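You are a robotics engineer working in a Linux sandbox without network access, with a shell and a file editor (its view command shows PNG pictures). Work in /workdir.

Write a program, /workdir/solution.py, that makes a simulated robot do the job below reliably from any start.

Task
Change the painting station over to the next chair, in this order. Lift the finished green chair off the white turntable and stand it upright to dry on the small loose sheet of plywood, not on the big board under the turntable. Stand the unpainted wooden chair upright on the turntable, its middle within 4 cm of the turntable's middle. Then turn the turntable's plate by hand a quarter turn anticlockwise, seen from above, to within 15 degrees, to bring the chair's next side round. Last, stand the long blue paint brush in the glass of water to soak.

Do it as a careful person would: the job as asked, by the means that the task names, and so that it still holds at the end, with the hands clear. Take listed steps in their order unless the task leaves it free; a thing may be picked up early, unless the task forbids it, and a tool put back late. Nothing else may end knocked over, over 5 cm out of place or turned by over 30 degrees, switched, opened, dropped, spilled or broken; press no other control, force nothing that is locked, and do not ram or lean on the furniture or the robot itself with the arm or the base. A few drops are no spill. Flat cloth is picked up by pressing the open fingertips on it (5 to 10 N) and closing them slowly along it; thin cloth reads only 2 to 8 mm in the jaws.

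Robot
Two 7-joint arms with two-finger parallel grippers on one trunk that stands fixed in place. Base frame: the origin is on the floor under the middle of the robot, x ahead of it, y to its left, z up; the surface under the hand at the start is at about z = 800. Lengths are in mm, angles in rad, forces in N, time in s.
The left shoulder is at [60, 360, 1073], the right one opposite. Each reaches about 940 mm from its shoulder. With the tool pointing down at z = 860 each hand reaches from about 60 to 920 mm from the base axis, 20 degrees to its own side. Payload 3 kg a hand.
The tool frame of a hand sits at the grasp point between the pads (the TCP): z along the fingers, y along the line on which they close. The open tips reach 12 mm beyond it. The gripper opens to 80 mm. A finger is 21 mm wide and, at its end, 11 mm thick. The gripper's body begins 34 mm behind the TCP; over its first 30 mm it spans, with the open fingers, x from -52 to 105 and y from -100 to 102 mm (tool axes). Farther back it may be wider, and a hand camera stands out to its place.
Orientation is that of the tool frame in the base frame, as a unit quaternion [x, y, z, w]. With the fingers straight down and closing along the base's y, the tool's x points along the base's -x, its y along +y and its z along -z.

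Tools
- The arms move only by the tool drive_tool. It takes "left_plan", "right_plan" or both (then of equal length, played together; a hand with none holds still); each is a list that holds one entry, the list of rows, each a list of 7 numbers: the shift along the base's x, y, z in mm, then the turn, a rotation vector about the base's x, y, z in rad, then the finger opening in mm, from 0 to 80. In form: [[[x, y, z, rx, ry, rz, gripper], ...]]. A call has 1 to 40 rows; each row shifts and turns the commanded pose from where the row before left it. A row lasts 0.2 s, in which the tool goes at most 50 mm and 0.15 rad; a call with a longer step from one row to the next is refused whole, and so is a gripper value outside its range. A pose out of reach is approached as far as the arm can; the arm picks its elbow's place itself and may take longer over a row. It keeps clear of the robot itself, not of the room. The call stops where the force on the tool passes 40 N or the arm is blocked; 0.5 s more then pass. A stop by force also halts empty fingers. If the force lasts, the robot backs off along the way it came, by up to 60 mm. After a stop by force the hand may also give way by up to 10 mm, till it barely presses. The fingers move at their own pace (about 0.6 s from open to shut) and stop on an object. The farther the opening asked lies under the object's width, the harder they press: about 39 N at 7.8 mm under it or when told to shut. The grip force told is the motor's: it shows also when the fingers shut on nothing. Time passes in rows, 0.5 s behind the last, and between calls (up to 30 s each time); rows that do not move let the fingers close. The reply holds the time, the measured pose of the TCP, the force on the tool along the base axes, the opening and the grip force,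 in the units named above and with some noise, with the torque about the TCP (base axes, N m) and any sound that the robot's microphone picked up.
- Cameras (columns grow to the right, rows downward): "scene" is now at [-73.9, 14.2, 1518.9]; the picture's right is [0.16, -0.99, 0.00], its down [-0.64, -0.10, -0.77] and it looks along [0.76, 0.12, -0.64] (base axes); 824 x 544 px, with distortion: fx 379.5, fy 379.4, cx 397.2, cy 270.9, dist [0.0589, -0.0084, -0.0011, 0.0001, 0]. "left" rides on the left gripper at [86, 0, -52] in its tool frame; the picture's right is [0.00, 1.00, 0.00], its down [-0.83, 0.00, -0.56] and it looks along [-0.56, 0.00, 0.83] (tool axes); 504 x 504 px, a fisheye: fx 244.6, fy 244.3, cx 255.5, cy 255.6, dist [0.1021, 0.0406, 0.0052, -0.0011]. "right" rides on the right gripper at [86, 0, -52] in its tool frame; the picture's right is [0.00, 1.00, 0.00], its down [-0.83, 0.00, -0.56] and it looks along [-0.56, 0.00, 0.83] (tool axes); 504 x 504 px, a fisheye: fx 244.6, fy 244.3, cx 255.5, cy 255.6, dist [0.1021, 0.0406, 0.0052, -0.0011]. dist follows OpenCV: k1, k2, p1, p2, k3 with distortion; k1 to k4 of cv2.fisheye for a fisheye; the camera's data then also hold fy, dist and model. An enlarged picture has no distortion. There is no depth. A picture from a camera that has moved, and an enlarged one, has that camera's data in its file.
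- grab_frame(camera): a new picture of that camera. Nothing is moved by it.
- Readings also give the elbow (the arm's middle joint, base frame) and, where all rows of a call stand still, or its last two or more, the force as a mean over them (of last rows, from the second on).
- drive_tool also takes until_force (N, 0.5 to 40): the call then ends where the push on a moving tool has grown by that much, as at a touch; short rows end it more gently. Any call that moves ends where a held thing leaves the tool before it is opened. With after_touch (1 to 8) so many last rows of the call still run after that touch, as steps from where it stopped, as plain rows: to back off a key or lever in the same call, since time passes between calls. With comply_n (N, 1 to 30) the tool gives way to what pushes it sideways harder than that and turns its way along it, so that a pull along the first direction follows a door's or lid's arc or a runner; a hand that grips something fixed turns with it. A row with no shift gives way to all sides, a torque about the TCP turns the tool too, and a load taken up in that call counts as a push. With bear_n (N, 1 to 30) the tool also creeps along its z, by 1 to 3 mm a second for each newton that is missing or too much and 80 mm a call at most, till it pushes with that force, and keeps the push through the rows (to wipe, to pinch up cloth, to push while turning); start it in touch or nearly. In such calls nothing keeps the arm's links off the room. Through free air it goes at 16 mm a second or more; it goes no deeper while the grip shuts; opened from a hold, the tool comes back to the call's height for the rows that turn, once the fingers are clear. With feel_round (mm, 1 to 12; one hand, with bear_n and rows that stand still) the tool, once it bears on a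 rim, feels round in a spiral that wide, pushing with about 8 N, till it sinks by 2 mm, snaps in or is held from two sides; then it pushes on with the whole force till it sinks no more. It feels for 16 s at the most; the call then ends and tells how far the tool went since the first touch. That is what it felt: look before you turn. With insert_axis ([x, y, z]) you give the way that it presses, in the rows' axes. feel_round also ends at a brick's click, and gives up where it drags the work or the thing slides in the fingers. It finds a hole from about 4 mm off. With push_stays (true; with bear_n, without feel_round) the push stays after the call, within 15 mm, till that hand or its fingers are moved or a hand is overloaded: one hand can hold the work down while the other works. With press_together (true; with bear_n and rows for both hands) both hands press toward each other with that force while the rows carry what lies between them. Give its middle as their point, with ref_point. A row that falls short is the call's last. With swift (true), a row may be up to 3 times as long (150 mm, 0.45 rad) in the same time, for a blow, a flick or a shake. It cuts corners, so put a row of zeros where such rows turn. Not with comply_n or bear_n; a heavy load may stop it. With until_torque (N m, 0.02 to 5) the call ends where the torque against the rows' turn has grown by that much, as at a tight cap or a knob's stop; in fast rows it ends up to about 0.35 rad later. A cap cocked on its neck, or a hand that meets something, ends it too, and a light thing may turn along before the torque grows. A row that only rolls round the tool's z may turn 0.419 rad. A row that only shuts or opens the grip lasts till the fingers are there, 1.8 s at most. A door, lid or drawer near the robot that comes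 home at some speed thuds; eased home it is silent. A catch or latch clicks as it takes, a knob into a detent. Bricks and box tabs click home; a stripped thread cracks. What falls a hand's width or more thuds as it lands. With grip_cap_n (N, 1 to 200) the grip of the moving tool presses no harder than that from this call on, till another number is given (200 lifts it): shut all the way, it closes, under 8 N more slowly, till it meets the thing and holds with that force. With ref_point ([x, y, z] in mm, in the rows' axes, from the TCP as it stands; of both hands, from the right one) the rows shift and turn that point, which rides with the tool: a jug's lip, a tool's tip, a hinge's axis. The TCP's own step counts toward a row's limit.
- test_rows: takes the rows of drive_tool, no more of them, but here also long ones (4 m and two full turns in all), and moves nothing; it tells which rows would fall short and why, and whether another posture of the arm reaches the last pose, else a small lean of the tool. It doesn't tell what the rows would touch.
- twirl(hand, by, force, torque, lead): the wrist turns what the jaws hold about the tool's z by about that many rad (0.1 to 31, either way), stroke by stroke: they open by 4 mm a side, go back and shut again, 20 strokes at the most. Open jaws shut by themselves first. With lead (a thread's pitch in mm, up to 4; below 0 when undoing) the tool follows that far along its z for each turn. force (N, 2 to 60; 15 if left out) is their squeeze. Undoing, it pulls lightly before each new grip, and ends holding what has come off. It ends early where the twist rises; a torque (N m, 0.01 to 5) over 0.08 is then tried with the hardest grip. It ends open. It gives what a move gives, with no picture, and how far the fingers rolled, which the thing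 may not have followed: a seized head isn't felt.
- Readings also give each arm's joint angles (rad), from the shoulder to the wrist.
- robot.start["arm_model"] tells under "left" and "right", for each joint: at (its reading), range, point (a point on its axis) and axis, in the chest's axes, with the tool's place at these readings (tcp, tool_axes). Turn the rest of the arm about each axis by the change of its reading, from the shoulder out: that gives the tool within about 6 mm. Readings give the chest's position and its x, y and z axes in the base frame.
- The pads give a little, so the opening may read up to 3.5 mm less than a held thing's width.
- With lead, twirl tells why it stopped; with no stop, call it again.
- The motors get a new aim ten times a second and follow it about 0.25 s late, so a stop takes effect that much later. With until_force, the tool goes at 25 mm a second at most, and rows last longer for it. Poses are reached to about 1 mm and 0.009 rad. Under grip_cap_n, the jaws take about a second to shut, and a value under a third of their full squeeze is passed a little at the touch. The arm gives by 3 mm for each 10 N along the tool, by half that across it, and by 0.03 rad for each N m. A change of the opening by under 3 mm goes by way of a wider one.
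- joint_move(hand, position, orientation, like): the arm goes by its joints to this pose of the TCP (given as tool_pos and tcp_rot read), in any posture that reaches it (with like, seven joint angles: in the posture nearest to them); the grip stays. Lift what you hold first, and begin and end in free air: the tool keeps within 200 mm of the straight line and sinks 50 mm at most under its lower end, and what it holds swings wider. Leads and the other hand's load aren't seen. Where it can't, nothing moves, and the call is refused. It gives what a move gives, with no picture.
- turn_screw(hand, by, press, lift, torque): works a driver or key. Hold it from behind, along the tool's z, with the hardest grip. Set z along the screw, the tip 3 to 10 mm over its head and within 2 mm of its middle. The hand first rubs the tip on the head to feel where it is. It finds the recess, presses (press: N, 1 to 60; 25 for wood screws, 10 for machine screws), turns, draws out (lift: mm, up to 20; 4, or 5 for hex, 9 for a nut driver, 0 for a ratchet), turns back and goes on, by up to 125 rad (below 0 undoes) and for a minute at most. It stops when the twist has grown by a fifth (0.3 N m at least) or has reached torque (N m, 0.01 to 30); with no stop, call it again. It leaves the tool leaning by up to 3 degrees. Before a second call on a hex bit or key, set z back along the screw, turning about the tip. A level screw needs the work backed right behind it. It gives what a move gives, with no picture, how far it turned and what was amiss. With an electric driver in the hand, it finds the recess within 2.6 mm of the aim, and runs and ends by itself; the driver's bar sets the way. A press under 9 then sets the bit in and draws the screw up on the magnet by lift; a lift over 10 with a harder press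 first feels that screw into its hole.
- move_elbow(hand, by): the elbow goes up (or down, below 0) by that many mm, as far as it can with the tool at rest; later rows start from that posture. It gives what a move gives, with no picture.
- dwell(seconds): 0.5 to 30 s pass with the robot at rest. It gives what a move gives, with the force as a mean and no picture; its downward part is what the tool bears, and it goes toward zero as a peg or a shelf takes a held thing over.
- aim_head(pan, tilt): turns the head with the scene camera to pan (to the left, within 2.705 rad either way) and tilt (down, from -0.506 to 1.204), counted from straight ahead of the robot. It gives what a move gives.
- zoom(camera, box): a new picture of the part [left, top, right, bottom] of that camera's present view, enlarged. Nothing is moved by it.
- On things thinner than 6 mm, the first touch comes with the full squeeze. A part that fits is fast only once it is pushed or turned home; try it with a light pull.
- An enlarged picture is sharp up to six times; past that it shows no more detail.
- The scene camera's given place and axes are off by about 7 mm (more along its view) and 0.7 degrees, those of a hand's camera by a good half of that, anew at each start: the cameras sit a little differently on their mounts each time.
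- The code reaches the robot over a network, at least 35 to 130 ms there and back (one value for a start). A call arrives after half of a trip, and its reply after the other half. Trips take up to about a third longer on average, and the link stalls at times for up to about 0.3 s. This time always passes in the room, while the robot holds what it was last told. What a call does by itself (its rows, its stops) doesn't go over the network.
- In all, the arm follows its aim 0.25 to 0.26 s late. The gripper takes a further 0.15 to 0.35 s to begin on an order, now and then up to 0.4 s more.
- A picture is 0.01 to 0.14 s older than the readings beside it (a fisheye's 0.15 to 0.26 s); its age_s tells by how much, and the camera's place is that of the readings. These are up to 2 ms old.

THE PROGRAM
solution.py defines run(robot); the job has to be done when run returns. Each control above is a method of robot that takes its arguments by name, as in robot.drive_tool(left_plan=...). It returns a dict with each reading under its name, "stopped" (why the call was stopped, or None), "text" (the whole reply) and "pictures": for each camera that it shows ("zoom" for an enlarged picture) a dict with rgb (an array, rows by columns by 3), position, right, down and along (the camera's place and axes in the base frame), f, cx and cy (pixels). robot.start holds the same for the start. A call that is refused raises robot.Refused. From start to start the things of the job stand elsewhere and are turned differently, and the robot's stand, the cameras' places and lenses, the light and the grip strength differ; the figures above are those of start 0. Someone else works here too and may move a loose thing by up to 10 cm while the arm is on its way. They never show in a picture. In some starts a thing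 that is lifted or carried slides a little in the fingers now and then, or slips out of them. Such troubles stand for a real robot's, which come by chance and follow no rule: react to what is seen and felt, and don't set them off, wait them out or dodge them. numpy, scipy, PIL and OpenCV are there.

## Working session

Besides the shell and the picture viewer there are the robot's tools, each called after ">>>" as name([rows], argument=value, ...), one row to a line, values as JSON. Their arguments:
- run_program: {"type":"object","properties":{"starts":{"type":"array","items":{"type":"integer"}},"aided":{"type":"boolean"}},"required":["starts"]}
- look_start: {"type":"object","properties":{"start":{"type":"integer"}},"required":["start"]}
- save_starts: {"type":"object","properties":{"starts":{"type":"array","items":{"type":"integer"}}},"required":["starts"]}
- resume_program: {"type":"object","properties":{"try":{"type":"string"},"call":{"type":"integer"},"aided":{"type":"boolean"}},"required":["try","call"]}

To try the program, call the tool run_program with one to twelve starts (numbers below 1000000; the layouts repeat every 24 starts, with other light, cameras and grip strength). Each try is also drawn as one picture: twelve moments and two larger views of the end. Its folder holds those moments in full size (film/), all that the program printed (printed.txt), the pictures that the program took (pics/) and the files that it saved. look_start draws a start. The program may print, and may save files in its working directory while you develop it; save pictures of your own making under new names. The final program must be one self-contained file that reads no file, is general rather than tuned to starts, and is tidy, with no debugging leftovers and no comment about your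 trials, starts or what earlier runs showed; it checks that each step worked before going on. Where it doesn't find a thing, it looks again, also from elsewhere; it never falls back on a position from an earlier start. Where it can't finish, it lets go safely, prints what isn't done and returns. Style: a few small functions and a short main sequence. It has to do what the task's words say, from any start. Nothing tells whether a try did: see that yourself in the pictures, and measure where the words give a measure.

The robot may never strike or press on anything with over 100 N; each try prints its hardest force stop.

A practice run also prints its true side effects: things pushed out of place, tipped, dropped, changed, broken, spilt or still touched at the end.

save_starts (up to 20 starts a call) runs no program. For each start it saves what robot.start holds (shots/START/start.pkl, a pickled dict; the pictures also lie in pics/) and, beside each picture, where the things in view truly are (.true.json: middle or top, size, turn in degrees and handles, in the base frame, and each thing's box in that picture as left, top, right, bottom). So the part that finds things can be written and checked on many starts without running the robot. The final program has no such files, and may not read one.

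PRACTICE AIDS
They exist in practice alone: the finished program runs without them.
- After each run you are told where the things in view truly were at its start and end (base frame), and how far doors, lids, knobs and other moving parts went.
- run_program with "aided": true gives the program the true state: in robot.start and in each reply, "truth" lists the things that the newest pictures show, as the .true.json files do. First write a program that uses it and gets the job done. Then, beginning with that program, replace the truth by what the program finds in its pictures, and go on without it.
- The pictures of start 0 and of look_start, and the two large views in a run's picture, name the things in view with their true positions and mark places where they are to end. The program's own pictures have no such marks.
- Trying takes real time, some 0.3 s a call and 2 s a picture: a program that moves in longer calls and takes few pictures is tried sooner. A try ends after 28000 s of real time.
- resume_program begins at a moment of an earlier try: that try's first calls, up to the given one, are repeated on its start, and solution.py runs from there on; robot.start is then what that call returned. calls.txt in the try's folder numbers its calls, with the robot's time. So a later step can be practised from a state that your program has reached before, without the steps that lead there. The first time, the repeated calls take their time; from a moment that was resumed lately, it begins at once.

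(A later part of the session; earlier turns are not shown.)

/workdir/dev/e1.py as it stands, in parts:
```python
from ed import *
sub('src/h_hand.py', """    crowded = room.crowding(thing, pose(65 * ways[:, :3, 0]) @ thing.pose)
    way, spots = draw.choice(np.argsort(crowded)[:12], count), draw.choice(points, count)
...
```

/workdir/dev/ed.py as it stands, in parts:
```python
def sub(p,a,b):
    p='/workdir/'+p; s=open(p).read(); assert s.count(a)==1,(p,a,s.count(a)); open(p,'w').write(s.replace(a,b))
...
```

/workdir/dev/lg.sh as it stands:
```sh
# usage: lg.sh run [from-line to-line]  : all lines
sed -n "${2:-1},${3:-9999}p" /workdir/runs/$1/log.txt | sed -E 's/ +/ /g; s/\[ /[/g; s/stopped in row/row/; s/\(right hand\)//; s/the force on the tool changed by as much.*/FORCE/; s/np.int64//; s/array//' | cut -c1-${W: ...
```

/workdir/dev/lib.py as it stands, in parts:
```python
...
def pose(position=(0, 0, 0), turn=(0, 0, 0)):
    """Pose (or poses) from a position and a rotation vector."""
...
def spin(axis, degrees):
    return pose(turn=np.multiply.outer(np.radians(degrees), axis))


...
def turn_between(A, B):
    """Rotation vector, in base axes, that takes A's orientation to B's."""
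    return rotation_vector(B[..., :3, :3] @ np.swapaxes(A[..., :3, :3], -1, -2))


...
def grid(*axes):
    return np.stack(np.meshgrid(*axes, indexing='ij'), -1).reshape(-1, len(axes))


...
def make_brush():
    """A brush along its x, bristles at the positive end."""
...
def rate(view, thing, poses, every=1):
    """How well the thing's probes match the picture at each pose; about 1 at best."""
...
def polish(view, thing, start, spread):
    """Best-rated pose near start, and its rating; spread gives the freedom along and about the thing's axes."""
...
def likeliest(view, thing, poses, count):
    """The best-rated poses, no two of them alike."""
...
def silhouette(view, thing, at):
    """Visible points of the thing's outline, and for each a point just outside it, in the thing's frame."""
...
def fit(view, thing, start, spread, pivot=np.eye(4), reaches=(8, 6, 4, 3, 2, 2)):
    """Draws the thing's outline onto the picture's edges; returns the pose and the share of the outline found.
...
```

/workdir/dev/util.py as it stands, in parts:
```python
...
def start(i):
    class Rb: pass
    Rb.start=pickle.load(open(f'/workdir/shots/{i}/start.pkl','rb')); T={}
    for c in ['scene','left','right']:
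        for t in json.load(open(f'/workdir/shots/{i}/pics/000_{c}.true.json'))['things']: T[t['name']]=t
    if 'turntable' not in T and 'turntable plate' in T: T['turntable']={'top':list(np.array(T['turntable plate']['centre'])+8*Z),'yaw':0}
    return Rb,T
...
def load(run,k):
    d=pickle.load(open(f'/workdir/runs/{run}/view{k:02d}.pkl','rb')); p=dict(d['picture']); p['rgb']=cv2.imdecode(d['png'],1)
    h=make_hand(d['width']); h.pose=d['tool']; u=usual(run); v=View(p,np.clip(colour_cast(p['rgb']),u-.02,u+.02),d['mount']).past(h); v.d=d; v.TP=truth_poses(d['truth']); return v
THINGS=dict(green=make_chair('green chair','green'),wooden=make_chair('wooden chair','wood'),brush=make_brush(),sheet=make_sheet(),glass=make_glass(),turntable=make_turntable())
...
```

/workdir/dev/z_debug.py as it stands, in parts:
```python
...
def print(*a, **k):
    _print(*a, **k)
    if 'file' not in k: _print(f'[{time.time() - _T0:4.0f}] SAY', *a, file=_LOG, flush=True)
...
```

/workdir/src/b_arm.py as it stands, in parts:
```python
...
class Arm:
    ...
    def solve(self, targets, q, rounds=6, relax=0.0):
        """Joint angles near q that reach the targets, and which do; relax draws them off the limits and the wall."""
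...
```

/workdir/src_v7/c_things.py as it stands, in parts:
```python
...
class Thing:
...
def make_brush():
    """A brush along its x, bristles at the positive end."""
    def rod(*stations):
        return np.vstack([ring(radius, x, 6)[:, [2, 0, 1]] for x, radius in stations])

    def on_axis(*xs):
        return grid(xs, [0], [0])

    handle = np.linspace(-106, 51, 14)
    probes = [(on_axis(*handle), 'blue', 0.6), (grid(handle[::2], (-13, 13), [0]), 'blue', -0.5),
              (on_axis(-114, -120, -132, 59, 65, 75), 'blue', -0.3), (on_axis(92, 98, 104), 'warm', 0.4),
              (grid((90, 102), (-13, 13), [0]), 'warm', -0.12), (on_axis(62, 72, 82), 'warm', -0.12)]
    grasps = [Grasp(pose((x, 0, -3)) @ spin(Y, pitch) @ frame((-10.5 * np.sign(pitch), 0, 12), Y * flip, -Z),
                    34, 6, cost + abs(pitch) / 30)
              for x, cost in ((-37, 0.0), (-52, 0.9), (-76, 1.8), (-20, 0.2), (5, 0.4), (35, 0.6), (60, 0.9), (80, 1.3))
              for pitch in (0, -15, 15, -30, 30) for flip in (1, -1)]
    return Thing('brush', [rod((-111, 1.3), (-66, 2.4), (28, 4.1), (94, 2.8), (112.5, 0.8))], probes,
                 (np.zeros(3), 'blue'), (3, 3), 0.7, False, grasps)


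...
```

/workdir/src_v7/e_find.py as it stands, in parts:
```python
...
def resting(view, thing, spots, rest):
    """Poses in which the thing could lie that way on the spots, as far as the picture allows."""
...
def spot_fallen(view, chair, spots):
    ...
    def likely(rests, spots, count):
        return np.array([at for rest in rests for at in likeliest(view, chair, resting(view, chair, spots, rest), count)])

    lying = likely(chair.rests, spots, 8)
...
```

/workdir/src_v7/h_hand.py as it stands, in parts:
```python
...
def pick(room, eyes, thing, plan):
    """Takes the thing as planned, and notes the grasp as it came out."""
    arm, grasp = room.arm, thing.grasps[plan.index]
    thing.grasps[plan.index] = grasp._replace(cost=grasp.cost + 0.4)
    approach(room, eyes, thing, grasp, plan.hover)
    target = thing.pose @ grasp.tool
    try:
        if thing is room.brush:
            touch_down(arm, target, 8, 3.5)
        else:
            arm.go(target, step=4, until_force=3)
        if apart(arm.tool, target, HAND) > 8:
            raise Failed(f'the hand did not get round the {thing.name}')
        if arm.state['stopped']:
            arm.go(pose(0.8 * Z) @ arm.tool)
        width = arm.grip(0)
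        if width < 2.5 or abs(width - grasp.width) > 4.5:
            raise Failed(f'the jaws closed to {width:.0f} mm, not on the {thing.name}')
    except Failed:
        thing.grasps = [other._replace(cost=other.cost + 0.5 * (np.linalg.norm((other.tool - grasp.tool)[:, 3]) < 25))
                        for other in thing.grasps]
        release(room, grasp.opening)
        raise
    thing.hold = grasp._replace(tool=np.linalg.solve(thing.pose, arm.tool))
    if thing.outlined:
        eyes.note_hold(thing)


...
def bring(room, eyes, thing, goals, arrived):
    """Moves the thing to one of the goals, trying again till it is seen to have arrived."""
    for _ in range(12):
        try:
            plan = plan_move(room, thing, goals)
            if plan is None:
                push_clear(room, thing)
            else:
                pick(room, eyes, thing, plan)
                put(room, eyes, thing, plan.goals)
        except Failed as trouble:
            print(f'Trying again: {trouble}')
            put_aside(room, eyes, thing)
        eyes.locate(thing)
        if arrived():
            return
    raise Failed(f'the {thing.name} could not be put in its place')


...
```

```bash
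cd /workdir; python3 - <<'E'
import sys; sys.path.insert(0,'dev')
from ed import *
sub('src/c_things.py',"rod((-111, 1.3), (-66, 2.4), (28, 4.1), (94, 2.8), (112.5, 0.8))","rod((-111, 1.3), (-80, 2.2), (26, 4.2), (94, 2.9), (112.5, 1.2))")
E
sh dev/mk.sh
cat > dev/t82.py <<'E'
from util import *
data=pickle.load(open('brushheld.pkl','rb')); B=THINGS['brush']
def est(v,hold):
    tool=v.d['tool']; start=tool@np.linalg.inv(hold); res=[]
    pad=hold@pose(9*Z)
    for sw in range(-60,61,10):
        s=tool@pose(9*Z)@spin(Y,sw)@pose(-9*Z)@np.linalg.inv(hold)
        at,sh=fit(v,B,s,(6,1.5,2,0.02,0.1,0.05),pad)
        r=rate(v,B,at[None])[0]
        rel=np.linalg.solve(start@pad,at@pad); 
        res.append((round(sh,2),round(float(r),2),int(np.degrees(turn_between(np.eye(4),rel)[1])),int(rel[0,3]),len(silhouette(v,B,at)[0])))
    return res
for run,k,hold,g in data[::int(sys.argv[1])]+[d for d in data if '208' in d[0] or '028_start206' in d[0]]:
    v=load(run,k); res=est(v,hold); b=sorted(res,key=lambda r:-(r[0]+r[1]))
    print(run,k,'at0',res[6],'best',b[:3])
E
cd dev; time OMP_NUM_THREADS=1 python3 t82.py 6
```

```text
012_start101 17 at0 (1.0, 0.65, 0, 0, 45) best [(0.99, 0.77, 8, 0, 44), (1.0, 0.65, 0, 0, 45), (1.0, 0.63, -7, 0, 44)]
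012_start104 17 at0 (0.97, 0.48, 2, 0, 57) best [(1.0, 0.48, -4, 0, 56), (1.0, 0.48, 7, 0, 54), (0.97, 0.48, 2, 0, 57)]
012_start112 17 at0 (1.0, 0.41, 0, 0, 46) best [(1.0, 0.41, -27, 1, 49), (1.0, 0.41, -17, 0, 45), (1.0, 0.41, -7, 0, 46)]
012_start115 54 at0 (0.99, 0.37, -3, 0, 45) best [(1.0, 0.41, -10, 2, 46), (0.99, 0.37, -3, 0, 45), (1.0, 0.33, -20, 0, 48)]
012_start118 23 at0 (1.0, 0.36, 1, 1, 19) best [(1.0, 0.36, -18, -3, 16), (1.0, 0.36, -8, -1, 19), (1.0, 0.36, 1, 1, 19)]
013_start121 19 at0 (1.0, 0.58, -2, 0, 92) best [(0.98, 0.64, -10, 4, 111), (1.0, 0.58, -2, 0, 92), (1.0, 0.56, 1, -3, 86)]
013_start123 26 at0 (1.0, 0.41, 0, 0, 42) best [(1.0, 0.42, -8, 1, 43), (1.0, 0.41, 0, 0, 42), (1.0, 0.36, 7, 0, 43)]
013_start129 19 at0 (0.69, 0.38, 0, 1, 62) best [(0.84, 0.45, -14, 0, 85), (0.83, 0.37, -22, 0, 90), (0.96, 0.21, -40, 0, 87)]
013_start134 21 at0 (1.0, 0.41, 1, 2, 45) best [(1.0, 0.41, -6, 1, 46), (1.0, 0.41, 1, 2, 45), (1.0, 0.33, -17, 0, 48)]
015_start130 34 at0 (0.92, 0.45, 0, -1, 65) best [(0.94, 0.45, -2, 0, 67), (0.94, 0.45, 4, -3, 62), (0.92, 0.45, 0, -1, 65)]
024_start122 11 at0 (1.0, 0.41, 0, 0, 45) best [(1.0, 0.41, -27, 0, 49), (1.0, 0.41, -16, -2, 46), (1.0, 0.41, -7, -1, 45)]
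027_start122 13 at0 (0.83, 0.56, -1, 1, 76) best [(0.88, 0.75, 6, 0, 72), (0.92, 0.57, -11, 0, 77), (0.83, 0.56, -1, 1, 76)]
028_start203 18 at0 (1.0, 0.21, 2, 1, 40) best [(1.0, 0.27, -7, 2, 44), (1.0, 0.24, 10, 1, 41), (1.0, 0.21, 2, 1, 40)]
028_start205 24 at0 (1.0, 0.41, -3, 0, 46) best [(1.0, 0.41, -27, 1, 49), (1.0, 0.41, -17, 0, 46), (1.0, 0.41, -9, 0, 45)]
028_start208 18 at0 (0.75, 0.31, 1, 2, 50) best [(0.89, 0.33, -39, 0, 48), (0.86, 0.29, -51, 0, 49), (0.81, 0.33, -29, 0, 49)]
028_start211 17 at0 (0.97, 0.35, 3, -1, 53) best [(0.97, 0.37, 7, -1, 51), (0.97, 0.35, 3, -1, 53), (1.0, 0.31, -4, 0, 53)]
030_start214 22 at0 (0.99, 0.4, 0, 0, 46) best [(1.0, 0.41, -8, 2, 47), (0.99, 0.4, 0, 0, 46), (0.99, 0.35, -17, 0, 47)]
030_start217 30 at0 (1.0, 0.59, -2, -1, 98) best [(1.0, 0.59, -2, -1, 98), (1.0, 0.59, 0, -4, 94), (0.97, 0.56, 9, -6, 80)]
030_start218 25 at0 (1.0, 0.36, 0, 0, 44) best [(1.0, 0.39, -18, -2, 44), (1.0, 0.38, -29, 0, 48), (1.0, 0.37, -7, -2, 43)]
030_start220 21 at0 (1.0, 0.41, 1, 0, 45) best [(1.0, 0.41, -29, 0, 49), (1.0, 0.41, -18, -1, 47), (1.0, 0.41, -6, -1, 45)]
030_start222 37 at0 (0.78, 0.51, 0, -1, 62) best [(0.88, 0.49, -11, -1, 85), (0.91, 0.44, -21, 0, 85), (0.78, 0.51, 0, -1, 62)]
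031_start216 21 at0 (1.0, 0.4, -1, 1, 47) best [(1.0, 0.4, -1, 1, 47), (1.0, 0.39, -16, 2, 47), (1.0, 0.39, -8, 1, 46)]
031_start225 20 at0 (1.0, 0.66, 0, -1, 66) best [(1.0, 0.66, 0, -1, 66), (1.0, 0.64, -3, 1, 68), (1.0, 0.56, -19, 1, 88)]
035_start200 23 at0 (1.0, 0.36, 2, 0, 53) best [(1.0, 0.46, 9, -1, 50), (0.97, 0.46, 13, 0, 52), (1.0, 0.42, -3, -1, 56)]
035_start204 39 at0 (1.0, 0.41, 0, 0, 45) best [(1.0, 0.41, -6, 0, 45), (1.0, 0.41, 0, 0, 45), (0.97, 0.41, -15, 1, 48)]
035_start207 24 at0 (1.0, 0.62, 0, 1, 58) best [(1.0, 0.62, 0, 1, 58), (1.0, 0.45, 6, 0, 54), (0.99, 0.29, -2, -1, 54)]
035_start208 52 at0 (0.9, 0.45, -6, 1, 56) best [(1.0, 0.53, -24, 1, 72), (0.97, 0.45, -5, 1, 54), (0.95, 0.45, -11, 0, 58)]
035_start210 30 at0 (1.0, 0.31, 0, 0, 35) best [(1.0, 0.37, -8, 2, 37), (1.0, 0.31, 0, 0, 35), (1.0, 0.31, 9, 0, 37)]
028_start206 20 at0 (0.87, 0.33, 2, 4, 46) best [(1.0, 0.41, -30, -2, 46), (1.0, 0.37, 13, 2, 41), (0.96, 0.41, -39, 1, 47)]
028_start206 21 at0 (1.0, 0.39, 5, 0, 41) best [(1.0, 0.41, -30, -1, 46), (1.0, 0.39, 5, 0, 41), (1.0, 0.38, 12, 2, 41)]
028_start208 17 at0 (0.77, 0.28, 2, 2, 49) best [(0.94, 0.25, -52, -2, 48), (0.88, 0.3, -29, 0, 49), (0.93, 0.24, -60, 0, 49)]
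028_start208 18 at0 (0.75, 0.31, 1, 2, 50) best [(0.89, 0.33, -39, 0, 48), (0.86, 0.29, -51, 0, 49), (0.81, 0.33, -29, 0, 49)]
035_start208 23 at0 (0.27, 0.0, 0, 0, 45) best [(0.39, 0.0, 11, 0, 48), (0.38, 0.0, 18, 0, 29), (0.28, 0.0, -61, 0, 48)]
035_start208 24 at0 (0.01, 0.0, 0, 0, 46) best [(0.06, 0.0, -50, 0, 50), (0.04, 0.0, -19, 0, 52), (0.04, 0.0, 10, 0, 51)]
035_start208 47 at0 (0.98, 0.45, 0, 2, 50) best [(0.98, 0.45, 0, 2, 50), (0.99, 0.33, 1, 1, 50), (0.98, 0.29, -10, -2, 56)]
035_start208 48 at0 (0.98, 0.45, 1, 2, 50) best [(0.98, 0.45, 1, 2, 50), (0.97, 0.45, 2, 1, 50), (0.98, 0.29, -14, -1, 62)]
035_start208 52 at0 (0.9, 0.45, -6, 1, 56) best [(1.0, 0.53, -24, 1, 72), (0.97, 0.45, -5, 1, 54), (0.95, 0.45, -11, 0, 58)]
035_start208 53 at0 (0.99, 0.45, -5, 1, 54) best [(0.98, 0.46, -12, 0, 60), (0.99, 0.45, -6, 2, 56), (0.99, 0.45, -5, 1, 54)]
035_start208 54 at0 (0.99, 0.47, -4, 2, 56) best [(0.99, 0.5, -6, 2, 56), (0.99, 0.47, -4, 2, 56), (0.83, 0.53, -15, 0, 62)]
real	0m30.001s
user	0m28.563s
sys	0m0.373s
```

```bash
cd /workdir; cat > dev/t83.py <<'E'
from util import *
data=pickle.load(open('brushheld.pkl','rb')); B=make_brush()
xs=np.arange(-109,52,4.); r=np.interp(xs,[-111,-80,26,54],[1.3,2.2,4.25,3.5])
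def sides(m): return np.vstack([np.c_[xs,s*(r+m),0*xs] for s in (-1,1)])
ax=lambda *x: grid(x,[0],[0])
B.probes=[(sides(-0.5),'blue',0.7),(sides(0.5),'blue',-0.7),(ax(-110,-108,-105,45,48,51),'blue',0.3),(ax(-112.5,-115,-118,57,60,63),'blue',-0.3)]
def est(v,hold):
    tool=v.d['tool']; start=tool@np.linalg.inv(hold)
    pad=pose((hold[0,3],0,0))
    sl,sw,yaw=grid(np.arange(-24,25,3),np.arange(-60,61,2),np.arange(-4,4.1,1)).T
    P=start@pad@spin(Y,sw)@spin(Z,yaw)@pose(np.outer(sl,X))@np.linalg.inv(pad)
    B.heart=(pad[:3,3],None)
    c=[polish(v,B,at,np.array([1.5,.5,.7,0,.02,.015])) for at in [start]+likeliest(v,B,P,5)]
    res=[]
    for at,s in c:
        rel=np.linalg.solve(start@pad,at@pad); res.append((round(float(s),2),int(np.degrees(turn_between(np.eye(4),rel)[1])),int(rel[0,3])))
    return res,c
if __name__=='__main__':
  for run,k,hold,g in data[::int(sys.argv[1])]+[d for d in data if '208' in d[0] or '028_start206' in d[0]]:
    v=load(run,k); res,_=est(v,hold); b=sorted(res[1:],reverse=True)
    print(run,k,'x',int(hold[0,3]),int(hold[0,0]*10),'at0',res[0],'best',b[:3], '<<<' if b[0][0]>res[0][0]+0.08 else '')
E
cd dev; time OMP_NUM_THREADS=1 python3 t83.py 4
```

```text
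012_start101 17 x 34 9 at0 (0.38, -4, -2) best [(0.47, -13, -1), (0.39, -4, -4), (0.39, -45, 2)] <<<
012_start103 23 x -29 9 at0 (0.67, 1, -1) best [(0.67, 6, 2), (0.65, 0, -1), (0.61, 14, 6)] 
012_start107 17 x -44 -9 at0 (0.55, 2, -2) best [(0.6, 4, -2), (0.58, 22, -5), (0.53, 13, -16)] 
012_start112 17 x -37 -9 at0 (0.67, 1, -1) best [(0.69, 10, -4), (0.67, 1, 0), (0.66, 17, -8)] 
012_start114 23 x -55 -8 at0 (0.57, 0, -3) best [(0.58, -13, -5), (0.58, -25, -10), (0.57, 0, -3)] 
012_start116 18 x -30 9 at0 (0.73, -2, 0) best [(0.72, 1, 3), (0.72, -2, 0), (0.67, -10, 0)] 
012_start118 23 x 79 9 at0 (0.07, -3, 0) best [(0.14, 4, -25), (0.13, 15, -9), (0.13, -11, 22)] 
013_start120 18 x -37 -9 at0 (0.64, 0, -2) best [(0.61, 1, -2), (0.6, -5, -1), (0.57, 12, -6)] 
013_start121 24 x -36 -9 at0 (0.65, 2, -3) best [(0.65, 2, -3), (0.63, 15, -7), (0.53, -17, -5)] 
013_start123 26 x -42 -9 at0 (0.65, 1, 0) best [(0.68, 3, 0), (0.61, -26, -7), (0.57, 13, -2)] 
013_start126 20 x -30 9 at0 (0.54, 3, -1) best [(0.5, -8, -3), (0.49, 5, 1), (0.47, -17, -2)] 
013_start133 24 x 53 -9 at0 (0.47, 0, -3) best [(0.79, -4, -15), (0.78, -1, -14), (0.61, -11, -15)] <<<
013_start134 21 x -36 -9 at0 (0.65, 4, -3) best [(0.68, 14, -6), (0.66, 20, -9), (0.66, 5, -3)] 
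015_start122 32 x -33 8 at0 (0.67, 0, 0) best [(0.64, 1, 3), (0.64, -2, 0), (0.55, -12, -4)] 
015_start135 18 x -43 -9 at0 (0.45, 3, 0) best [(0.61, 8, -17), (0.55, 16, -17), (0.53, 26, -17)] <<<
024_start122 11 x -36 -9 at0 (0.64, 2, -1) best [(0.64, 0, 0), (0.63, 16, -8), (0.61, -9, 0)] 
025_start122 14 x -36 -9 at0 (0.7, 2, -1) best [(0.72, 9, -3), (0.67, -5, 1), (0.63, -14, 0)] 
028_start200 21 x -44 -9 at0 (0.67, 1, -1) best [(0.68, 4, -1), (0.67, 12, -2), (0.64, 22, -5)] 
028_start203 18 x -44 -9 at0 (0.43, 0, -2) best [(0.55, 26, -8), (0.5, 17, -17), (0.44, -5, -25)] <<<
028_start205 19 x 53 -9 at0 (0.38, 1, -4) best [(0.41, -18, -12), (0.39, 0, -11), (0.38, -8, 17)] 
028_start206 21 x -37 -9 at0 (0.6, 2, 0) best [(0.65, 16, -6), (0.62, 8, 0), (0.58, 0, 2)] 
028_start208 18 x -37 -9 at0 (0.53, 2, 8) best [(0.58, 18, -2), (0.58, 10, 4), (0.5, -1, 9)] 
028_start210 18 x -53 -8 at0 (0.64, 0, 0) best [(0.65, -17, -4), (0.65, -30, -10), (0.64, 6, 0)] 
030_start212 17 x -29 9 at0 (0.6, 0, -2) best [(0.6, 5, 0), (0.56, -1, -2), (0.5, -11, -2)] 
030_start214 22 x -36 -9 at0 (0.71, -2, -2) best [(0.7, -5, -2), (0.66, -17, -3), (0.59, 12, -7)] 
030_start216 18 x -36 -9 at0 (0.72, -2, -1) best [(0.71, -7, -1), (0.69, 4, -2), (0.69, -17, -2)] 
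030_start217 35 x -36 -9 at0 (0.62, 1, -3) best [(0.66, 7, -5), (0.65, 18, -10), (0.61, -2, -3)] 
030_start218 25 x -36 -9 at0 (0.66, 0, 0) best [(0.65, 1, 0), (0.65, -5, 1), (0.63, 11, -5)] 
030_start219 25 x -36 -9 at0 (0.67, 0, -3) best [(0.68, 2, -3), (0.67, 7, -4), (0.66, -11, -4)] 
030_start221 21 x 5 9 at0 (0.53, -1, -2) best [(0.53, 2, 0), (0.42, 21, -9), (0.41, 33, -9)] 
030_start222 37 x -29 9 at0 (0.55, -3, 0) best [(0.52, -4, 0), (0.46, -15, -1), (0.46, -32, 0)] 
031_start202 25 x -30 9 at0 (0.73, 1, 0) best [(0.73, 3, 0), (0.72, -5, 0), (0.61, 9, 0)] 
031_start222 22 x -30 9 at0 (0.56, -3, 0) best [(0.57, -2, -1), (0.55, -11, -3), (0.46, -24, -2)] 
031_start225 20 x -29 9 at0 (0.64, 0, -3) best [(0.6, -2, -3), (0.59, 5, -1), (0.59, -14, -4)] 
031_start227 22 x -45 -9 at0 (0.57, 1, -2) best [(0.6, 25, -10), (0.6, 14, -6), (0.59, 6, -3)] 
035_start201 27 x -30 9 at0 (0.52, -3, 0) best [(0.47, -14, 0), (0.43, -30, 3), (0.42, -8, -1)] 
035_start204 39 x -36 -9 at0 (0.71, 2, -1) best [(0.72, 11, -3), (0.71, 3, -1), (0.69, -10, -1)] 
035_start206 38 x -36 -9 at0 (0.69, 0, -1) best [(0.69, 3, -2), (0.69, -2, -1), (0.66, -12, -1)] 
035_start208 23 x -37 -9 at0 (0.0, -1, 0) best [(0.28, 26, -20), (0.06, -15, -25), (0.05, 48, 8)] <<<
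035_start208 52 x -75 9 at0 (0.36, -2, 2) best [(0.5, -4, -25), (0.48, 3, -21), (0.47, 11, -16)] <<<
035_start209 26 x -19 -9 at0 (0.72, 1, 1) best [(0.74, 7, 1), (0.71, -2, 0), (0.58, 17, 1)] 
028_start206 20 x -37 -9 at0 (0.54, 2, 1) best [(0.64, 20, -8), (0.61, 9, -1), (0.49, 0, 2)] <<<
028_start206 21 x -37 -9 at0 (0.6, 2, 0) best [(0.65, 16, -6), (0.62, 8, 0), (0.58, 0, 2)] 
028_start208 17 x -37 -9 at0 (0.47, 4, 6) best [(0.55, 16, -1), (0.46, 23, -9), (0.45, 0, 8)] <<<
028_start208 18 x -37 -9 at0 (0.53, 2, 8) best [(0.58, 18, -2), (0.58, 10, 4), (0.5, -1, 9)] 
035_start208 23 x -37 -9 at0 (0.0, -1, 0) best [(0.28, 26, -20), (0.06, -15, -25), (0.05, 48, 8)] <<<
035_start208 24 x -37 -9 at0 (0.0, -1, 0) best [(0.17, 27, -23), (0.09, 50, 9), (0.09, -7, 29)] <<<
035_start208 47 x -37 9 at0 (0.77, -1, 4) best [(0.79, -1, 7), (0.52, 15, 13), (0.51, -13, 5)] 
035_start208 48 x -37 9 at0 (0.76, -2, 5) best [(0.76, -2, 6), (0.55, -12, 5), (0.5, 11, 11)] 
035_start208 52 x -75 9 at0 (0.36, -2, 2) best [(0.5, -4, -25), (0.48, 3, -21), (0.47, 11, -16)] <<<
035_start208 53 x -75 9 at0 (0.38, -3, 0) best [(0.48, 0, -24), (0.45, 8, -17), (0.44, 17, -8)] <<<
035_start208 54 x -75 9 at0 (0.42, -2, 0) best [(0.53, 3, -21), (0.51, 11, -14), (0.5, -4, -25)] <<<
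real	0m48.475s
user	0m45.739s
sys	0m0.946s
```

```bash
cd /workdir; n=$(grep -n "#232 " runs/035_start205/log.txt | head -1 | cut -d: -f1); W=260 sh dev/lg.sh 035_start205 $((n-8)) $((n+40)); grep -E "PLAN|push_clear|search brush|wall" runs/035_start205/log.txt | sed -E 's/ +/ /g' | cut -c1-150 | tail -28; grep "#240" runs/035_start205/log.txt
```

```text
[1414] #225 drive r t 702.6 [387.5 -537.2 816.2] F [-0.5 0. 0.8] w 0.0 {'until_force': 2.2} row 29 : FORCE
[1415] #226 drive r t 703.4 [387.6 -537.3 817.8] F [0.9 0.6 -0.9] w 0.0 
[1416] #227 drive r t 704.6 [388.4 -529.7 817.8] F [-0.1 0.2 0.2] w 0.0 {'until_force': 5} row 4 : FORCE
[1419] #228 drive r t 707.9 [387.1 -539.9 887.1] F [0.1 -1. -0.2] w 0.0 {'until_force': 5} 
[1419] push_clear ok
[1421] #229 drive r t 709.9 [386.4 -539.3 1093.3] F [0.1 0.7 -0.1] w 0.0 
[1423] #230 drive r t 712.5 [386.5 -539.2 1093.1] F [0.4 -0.1 1. ] w 79.8 
[1425] #231 joint r t 714.4 [389.8 -483.1 1111. ] F [-0.5 0.3 0.2] w 79.8 
[1427] #232 joint r t 715.9 [388.1 -436.4 1087.5] F [0.1 -0.2 0.5] w 79.8 
[1430] #234 VIEW 37 q [-0.19, -0.71, 0.03, 2.68, -0.13, 1.14, 1.45]
[1430] search brush 150 0.90 [377.9 -514.1 803.6] yaw -8.7 tilt 0.0
[1431] PLAN brush None
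[1449] #235 joint r t 730.1 [368. -477.9 1102.6] F [1. 0.3 0.1] w 79.8 
[1450] #236 joint r t 731.6 [344.2 -529.7 1087. ] F [-0.5 0.2 0.6] w 79.8 
[1452] #237 drive r t 734.2 [343.9 -529.9 1086.5] F [-0.3 -0.7 0.3] w 0.3 
[1455] #238 drive r t 736.9 [344.6 -529.3 884.8] F [0.6 0.8 -0.4] w 0.3 
[1459] #239 drive r t 740.3 [344. -529.8 831.9] F [0.3 0.1 0.1] w 0.3 {'until_force': 3} 
[1464] #240 drive r t 746.9 [344.1 -529.4 815.1] F [-0.6 0.8 0.6] w 14.0 {'until_force': 2.2} row 31 : the force on the tool passed its limit at 40 N (the readings are from after th 
[1465] #241 drive r t 747.7 [344. -529.7 816.2] F [-0.6 0.2 -1.2] w 0.0 
[1467] #242 drive r t 749.9 [348.2 -504. 817. ] F [0.6 0.3 -0.4] w 0.0 {'until_force': 5} row 9 : FORCE
[1471] #243 drive r t 753.2 [347.5 -512.7 885.3] F [0.4 0.3 0.1] w 0.0 {'until_force': 5} 
[1471] push_clear ok
[1472] #244 drive r t 755.2 [346. -513. 1087.8] F [0.3 -1. -0.5] w 0.0 
[1474] #245 drive r t 757.8 [346. -513. 1087.6] F [-0.3 1.3 -0.8] w 79.9 
[1476] #246 joint r t 759.6 [370.7 -461.3 1101.4] F [0.6 1.1 -0.2] w 79.9 
[1477] #247 joint r t 761.0 [391. -418.5 1088.3] F [-0.3 0.8 -0.9] w 79.9 
[1480] #249 VIEW 38 q [-0.15, -0.7, 0.04, 2.68, -0.12, 1.15, 1.5]
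[1480] search brush 150 0.91 [380.5 -497.9 803.6] yaw -17.2 tilt 0.0
[1482] PLAN brush None
[1504] #250 joint r t 778.0 [366. -516.9 1097.7] F [0. -0.1 0.2] w 79.9 
[1507] #251 drive r t 780.7 [366. -516.8 1097.5] F [0.3 -1.1 -0.1] w 0.1 
[1509] #252 drive r t 783.5 [366. -517.1 887. ] F [0.2 -0.6 -0.3] w 0.1 
[1512] #253 drive r t 786.8 [366.5 -516.4 831.5] F [-0.7 -0.9 -0.4] w 0.1 {'until_force': 3} 
[1516] #254 drive r t 792.8 [366.5 -517.2 816.3] F [0. 0.6 1.6] w 0.1 {'until_force': 2.2} row 27 : FORCE
[1517] #255 drive r t 793.6 [366.1 -517. 818. ] F [0.1 -0.2 -0.3] w 0.1 
[1519] #256 drive r t 795.4 [369. -499.3 818.4] F [0.1 -0.1 -0.3] w 0.1 {'until_force': 5} row 6 : FORCE
[1522] #257 drive r t 798.7 [368.1 -507.8 887.4] F [-0.6 0.3 0.4] w 0.1 {'until_force': 5} 
[1522] push_clear ok
[1524] #258 drive r t 800.7 [368. -507.3 1099.7] F [0. 0.2 -0.4] w 0.1 
[1525] #259 drive r t 803.0 [368.5 -507.2 1099.6] F [1.2 0.1 -0.6] w 80.1 
[1527] #260 joint r t 804.6 [391.9 -409.4 1088.2] F [-0.1 0.1 -0.1] w 80.1 
[1529] #262 VIEW 39 q [-0.13, -0.7, 0.04, 2.67, -0.12, 1.16, 1.52]
[1530] search brush 150 0.91 [385.1 -487.3 803.6] yaw -18.7 tilt 0.0
[1531] PLAN brush None
[1553] #263 joint r t 820.9 [373.5 -508.1 1095.2] F [-0.1 0.1 -0.4] w 80.1 
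[1555] #264 drive r t 823.3 [373.4 -507.9 1095.1] F [0.4 0.2 -0.2] w 0.0 
[1557] #265 drive r t 826.0 [372.8 -507.4 885.6] F [0.9 -1.2 -0.3] w 0.0 
[1561] #266 drive r t 829.4 [373.4 -507.4 832.6] F [0.4 -0.2 0.2] w 0.0 {'until_force': 3} 
[1567] #267 drive r t 836.0 [373.5 -508. 815.4] F [0. -0.5 -0.3] w 0.0 {'until_force': 2.2} row 30 : FORCE
[ 489] PLAN wooden chair None
[ 610] push_clear ok
[ 684] PLAN wooden chair None
[ 776] push_clear ok
[ 820] PLAN wooden chair None
[ 886] push_clear ok
[1017] PLAN wooden chair to board (np.int64(70), 10, array([ 28.5, -25. , 28. ]), 'z', [-0.09, -0.04, -1.0])
[1128] PLAN wooden chair to turntable (np.int64(202), 67, array([ 0. , -33. , 128.5]), 'z', [-0.17, 0.2, -0.96])
[1275] PLAN brush to board (np.int64(64), 6, array([53. , 0. , 11.3]), 'z', [-0.26, -0.02, -0.97])
[1325] search brush 150 0.86 [ 376. -527.2 803.6] yaw -7.7 tilt 0.0
[1330] search brush 150 0.86 [ 375.5 -527.4 803.6] yaw -7.9 tilt 0.0
[1332] PLAN brush None
[1372] push_clear ok
[1381] search brush 150 0.89 [ 377.9 -519.7 803.6] yaw -7.7 tilt 0.0
[1382] PLAN brush None
[1419] push_clear ok
[1430] search brush 150 0.90 [ 377.9 -514.1 803.6] yaw -8.7 tilt 0.0
[1431] PLAN brush None
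[1471] push_clear ok
[1480] search brush 150 0.91 [ 380.5 -497.9 803.6] yaw -17.2 tilt 0.0
[1482] PLAN brush None
[1522] push_clear ok
[1530] search brush 150 0.91 [ 385.1 -487.3 803.6] yaw -18.7 tilt 0.0
[1531] PLAN brush None
[1576] push_clear ok
[1585] search brush 150 0.93 [ 417.8 -423. 803.6] yaw -46.4 tilt 0.0
[1589] PLAN brush to glass (np.int64(4), 6, array([-44. , 0. , 11.3]), 'z', [-0.18, 0.19, -0.97])
[1670] search brush 150 0.91 [ 498.6 -315.4 898.8] yaw 80.1 tilt 60.0
[1464]   #240 drive r t 746.9 [ 344.1 -529.4  815.1] F [-0.6  0.8  0.6] w 14.0 {'until_force': 2.2} stopped in row 31 (right hand): the force on the tool passed its limit at 40 N (the readings are from after th 
```

```bash
cd /workdir; n=$(grep -n "PLAN brush" runs/035_start205/log.txt | head -1 | cut -d: -f1); W=200 sh dev/lg.sh 035_start205 $((n)) $((n+30)); grep -m1 wall runs/035_start205/log.txt runs/028_start205/log.txt; n=$(grep -n "PLAN brush" runs/028_start205/log.txt | head -1 | cut -d: -f1); W=200 sh dev/lg.sh 028_start205 $((n)) $((n+16))
```

```text
[1275] PLAN brush to board ((64), 6, ([53. , 0. , 11.3]), 'z', [-0.26, -0.02, -0.97])
[1289] #185 joint r t 594.2 [578.5 -444.7 1154.6] F [-0.4 -0.5 -0.1] w 80.2 
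[1291] #186 joint r t 596.1 [365.1 -424.7 1144.5] F [-0.4 0. -0.7] w 80.2 
[1292] #187 joint r t 597.1 [395.1 -454.8 1084.2] F [0.2 -0.4 0.2] w 80.2 
[1295] #189 VIEW 32 q [-0.21, -0.47, -0.02, 2.47, -0.09, 1.39, -0.28]
[1295] track brush True 0.83 [330.2 -462.2 803.6] yaw 5.5 tilt 0.0
[1299] #190 drive r t 601.7 [400.6 -454.9 882.3] F [-0.1 1.1 0. ] w 33.9 
[1301] #192 VIEW 33 q [-0.21, -0.09, -0.04, 2.7, -0.12, 0.77, -0.24]
[1302] track brush True 1.00 [333.6 -461.5 803.6] yaw 6.0 tilt 0.0
[1306] #193 drive r t 607.4 [386.6 -458.1 823. ] F [-0.1 -0.6 -0.6] w 33.9 {'until_force': 3} 
[1309] #194 drive r t 611.3 [387. -456.4 814.3] F [0.4 0. -0.7] w 33.9 {'until_force': 2.2} row 17 : FORCE
[1310] #195 drive r t 612.1 [387.1 -456.3 815.3] F [-0.5 0.4 0.5] w 33.9 
[1312] #196 drive r t 614.2 [387.1 -456.3 815.3] F [0.2 0.1 -0.3] w 0.2 
[1313] #197 drive r t 616.4 [387.1 -456.3 815.3] F [0. -0.1 0.2] w 34.1 
[1316] #198 drive r t 618.4 [404.7 -454.4 882.8] F [-1.2 0. -1.1] w 34.1 
[1317] #199 drive r t 620.3 [403.7 -453.5 1083.9] F [0.2 -0.1 0.1] w 34.1 
[1317] pick RAISED Failed('the jaws closed to 0 mm, not on the brush')
[1317] SAY Trying again: the jaws closed to 0 mm, not on the brush
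[1319] #200 drive r t 622.6 [403.7 -453.4 1084. ] F [-0.5 -0.2 -1.1] w 79.9 
[1321] #201 joint r t 624.6 [318.5 -287.5 1113. ] F [0.3 0.2 0.1] w 79.9 
[1325] #203 VIEW 34 q [0.39, -0.7, 0.18, 2.61, -0.35, 1.6, 0.12]
[1325] search brush 150 0.86 [376. -527.2 803.6] yaw -7.7 tilt 0.0
[1330] #205 VIEW 35 q [0.39, -0.7, 0.18, 2.61, -0.35, 1.6, 0.12]
[1330] search brush 150 0.86 [375.5 -527.4 803.6] yaw -7.9 tilt 0.0
[1331] track glass True 0.92 [502.1 -281.4 800. ] yaw 0.0 tilt 0.0
[1332] PLAN brush None
[1350] #206 joint r t 641.2 [375.1 -378.4 1098.2] F [0.5 -0.4 0.9] w 79.9 
[1352] #207 joint r t 643.1 [381. -543.3 1088.1] F [0. -0.2 -0.2] w 79.9 
[1354] #208 drive r t 645.9 [380.9 -543.3 1088. ] F [0.7 0.9 0.3] w 0.0 
[1356] #209 drive r t 648.6 [380.8 -542.5 887.3] F [-0.7 -0.5 0.6] w 0.0 
[1360] #210 drive r t 652.2 [381.9 -543.9 832.6] F [0.8 1.1 -0.5] w 0.0 {'until_force': 3} 
runs/035_start205/log.txt:[   4] wall [  60.  -573.8  800. ] 0.2 mount [ 0.6 -3.2 -5.1]
runs/028_start205/log.txt:[   7] wall [  60.  -573.9  800. ] 0.2 mount [ 0.6 -3.2 -5.1]
[627] PLAN brush to board ((64), 6, ([53. , 0. , 11.3]), 'z', [-0.26, -0.03, -0.97])
[636] #86 joint r t 256.6 [583. -441.4 1153.8] F [0.8 0.6 -0.7] w 79.9 
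[637] #87 joint r t 258.3 [371.1 -424.5 1144. ] F [0.1 -0.4 0.6] w 79.9 
[638] #88 joint r t 259.3 [401.1 -454.4 1084.7] F [0.3 0.2 0.7] w 79.9 
[640] #90 VIEW 16 q [-0.17, -0.45, -0.05, 2.46, -0.1, 1.39, -0.28]
[640] track brush True 0.89 [332.4 -461.9 803.6] yaw 5.6 tilt 0.0
[642] #91 drive r t 263.7 [403.1 -455.3 882.5] F [0.5 0.1 -1.1] w 34.4 
[645] #93 VIEW 17 q [-0.17, -0.08, -0.07, 2.7, -0.13, 0.78, -0.24]
[645] track brush True 1.00 [334.5 -461.7 803.6] yaw 5.8 tilt 0.0
[648] #94 drive r t 269.3 [387.6 -456.4 822.4] F [0. 0.3 0.2] w 34.4 {'until_force': 3} 
[650] #95 drive r t 273.3 [387.5 -456.9 814.4] F [0.2 0. 0. ] w 34.4 {'until_force': 2.2} row 18 : FORCE
[651] #96 drive r t 274.1 [387.5 -456.9 815.4] F [-0.1 -0.8 -0.7] w 34.4 
[653] #97 drive r t 276.2 [387.5 -456.9 815.4] F [0.6 0.3 -0.9] w 6.5 
[653] pick ok
[656] #98 drive r t 279.9 [388.5 -457.3 945.1] F [-0.3 0.6 0.2] w 6.5 
[664] #99 drive r t 288.2 [497.7 38.9 943.3] F [0.1 -0.1 -0.7] w 6.5 
[667] #101 VIEW 18 q [0.38, 0.25, 0.38, 2.17, -0.48, 0.6, -2.02]
```

```bash
cd /workdir/dev; (OMP_NUM_THREADS=1 timeout 560 python3 t9.py "range(0,24,2)" > c0.txt 2>&1 &) ; OMP_NUM_THREADS=1 timeout 560 python3 t9.py "range(1,24,2)" > c1.txt 2>&1; sleep 15; cat c0.txt c1.txt | sort -n
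```

```text
0 gr>pl w67 63 t30 cl19 c3.1 3s | wo>tu w67 128 t66 cl18 c2.8 6s | br>gl w6 -37 t0 cl38 c0.7 2s
1 gr>pl w8 140 t31 cl11 c1.4 4s | wo>tu w67 63 t60 cl17 c2.4 4s | br>bo w6 73 t15 cl11 c4.3, br>gl w6 -37 t0 cl37 c0.5 24s
2 gr>pl w8 140 t31 cl11 c1.5 4s | wo>tu w8 140 t31 cl11 c1.1 3s | br>bo w6 60 t0 cl14 c4.7, br>gl w6 -37 t0 cl37 c0.7 24s
3 gr>pl w8 140 t31 cl11 c1.4 4s | wo>tu w8 128 t75 cl19 c0.9 3s | br>bo w6 53 t15 cl28 c4.8, br>gl w6 -37 t0 cl32 c1.1 38s
4 gr>pl w8 136 t46 cl7 c1.7 4s | wo>tu w8 140 t31 cl11 c1.1 5s | br>gl w6 -37 t0 cl38 c0.6 3s
5 gr>pl w67 136 t54 cl7 c3.1 6s | wo>tu w8 140 t31 cl11 c2.4 3s | br>bo w6 5 t0 cl15 c3.7, br>gl w6 -37 t0 cl32 c0.9 26s
6 gr>pl w67 129 t84 cl18 c3.2 4s | wo>tu w67 128 t66 cl18 c1.4 3s | br>gl w6 -30 t15 cl31 c1.8 4s
7 gr>pl w67 136 t54 cl7 c2.7 5s | wo>tu w8 140 t31 cl11 c1.1 3s | br>gl w6 -30 t15 cl31 c2.2 4s
8 gr>pl w8 140 t31 cl11 c1.9 4s | wo>tu w8 140 t31 cl11 c1.0 3s | br>gl w6 -20 t0 cl8 c3.5 4s
9 gr>pl w67 140 t21 cl11 c1.8 4s | wo>tu w8 140 t31 cl11 c1.1 3s | br>gl w6 -30 t15 cl23 c1.5 7s
10 gr>pl w8 128 t75 cl19 c1.3 5s | wo>tu w8 144 t17 cl9 c1.1 3s | br>gl w6 -30 t15 cl31 c1.5 3s
11 gr>pl w8 145 t9 cl12 c1.3 4s | wo>tu w8 145 t9 cl12 c0.9 3s | br>gl w6 -44 t15 cl31 c1.9 3s
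12 gr>pl w8 145 t9 cl12 c1.2 4s | wo>tu w8 140 t31 cl11 c1.8 3s | br>gl w6 -37 t0 cl21 c0.9 4s
13 gr>pl w67 63 t60 cl16 c3.2 4s | wo>tu w8 144 t17 cl9 c1.3 4s | br>bo w6 53 t15 cl16 c3.9, br>gl w6 -37 t0 cl37 c0.6 24s
14 gr>pl w8 140 t31 cl11 c1.3 4s | wo>tu w8 145 t9 cl12 c0.9 3s | br>gl w6 -37 t0 cl30 c0.6 2s
15 gr>pl w8 140 t31 cl11 c1.9 5s | wo>tu w8 140 t31 cl11 c1.1 3s | br>gl w6 -44 t15 cl9 c3.5 4s
16 gr>pl w67 141 t39 cl10 c2.1 4s | wo>tu w8 145 t9 cl12 c2.1 3s | br>gl w6 -37 t0 cl18 c3.6 4s
17 gr>pl w8 140 t31 cl11 c1.4 4s | wo>tu w8 144 t17 cl9 c1.1 2s | br>gl w6 -20 t0 cl20 c2.7 8s
18 gr>pl w8 140 t31 cl11 c1.8 4s | wo>tu w8 127 t90 cl23 c2.0 3s | br>gl w6 -55 t30 cl21 c4.7 3s
19 gr>pl w8 140 t31 cl11 c2.6 4s | wo>tu w67 63 t45 cl18 c2.5 4s | br>gl w6 -37 t0 cl20 c1.1 4s
20 gr>pl w67 141 t39 cl10 c2.1 5s | wo>tu w8 140 t31 cl11 c1.2 5s | br>gl w6 -30 t15 cl31 c1.4 4s
21 gr>pl w67 141 t39 cl10 c1.9 4s | wo>tu w67 141 t39 cl10 c1.6 5s | br>gl w6 -37 t0 cl38 c0.6 3s
22 gr>pl w8 140 t31 cl11 c1.4 4s | wo>tu w8 140 t31 cl11 c1.0 3s | br>gl w6 -45 t15 cl28 c6.0 30s
23 gr>pl w67 63 t60 cl17 c2.6 8s | wo>tu w67 63 t45 cl18 c2.3 3s | br>gl w6 -30 t15 cl16 c2.1 3s
```

```bash
cd /workdir; python3 - <<'E'
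import sys; sys.path.insert(0,'dev')
from ed import *
sub('src/h_hand.py',"other._replace(cost=other.cost + 0.5 * (np.linalg.norm((other.tool - grasp.tool)[:, 3]) < 25))","other._replace(cost=other.cost + (np.linalg.norm((other.tool - grasp.tool)[:, 3]) < 25))")
sub('src/h_hand.py',"for _ in range(12):","for _ in range(16):")
sub('src/e_find.py',"""        return np.array([at for rest in rests for at in likeliest(view, chair, resting(view, chair, spots, rest), count)])
""","""        ways = [resting(view, chair, spots, rest) for rest in rests]
        return np.array([at for poses in ways for at in likeliest(view, chair, poses, count)])
""")
E
sed -n 48,62p src/e_find.py
```

```text
def spot_fallen(view, chair, spots):
    """Best pose and score of a chair that lies flat on one of the spots, or is tilted in any way near a likely one."""
    def likely(rests, spots, count):
        ways = [resting(view, chair, spots, rest) for rest in rests]
        return np.array([at for poses in ways for at in likeliest(view, chair, poses, count)])

    lying = likely(chair.rests, spots, 8)
    if not len(lying):
        return None, 0.0
    seats = moved(np.array(likeliest(view, chair, lying, 12)), chair.heart[0][None])[:, 0]
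    leaning = likely(LEANINGS, spots[cdist(spots[:, :2], seats[:, :2]).min(1) < 50][::3], 4)
    leaning = [polish(view, chair, at, np.repeat([6, 0.15], 3))[0] for at in likeliest(view, chair, leaning, 80)]
    return best_of(spot(view, chair, np.array(poses), 30) for poses in (lying, leaning))
```

```bash
cd /workdir; sed -i 's/ways = \[resting(view, chair, spots, rest) for rest in rests\]/ways = (resting(view, chair, spots, rest) for rest in rests)/' src/e_find.py; sh dev/dbg.sh; awk 'length>120{print FILENAME": "FNR": "length}' src/*.py; tail -5 solution.py
```

```text
def run(robot):
    try:
        _run(_Spy(robot))
    finally:
        _log('END')
```

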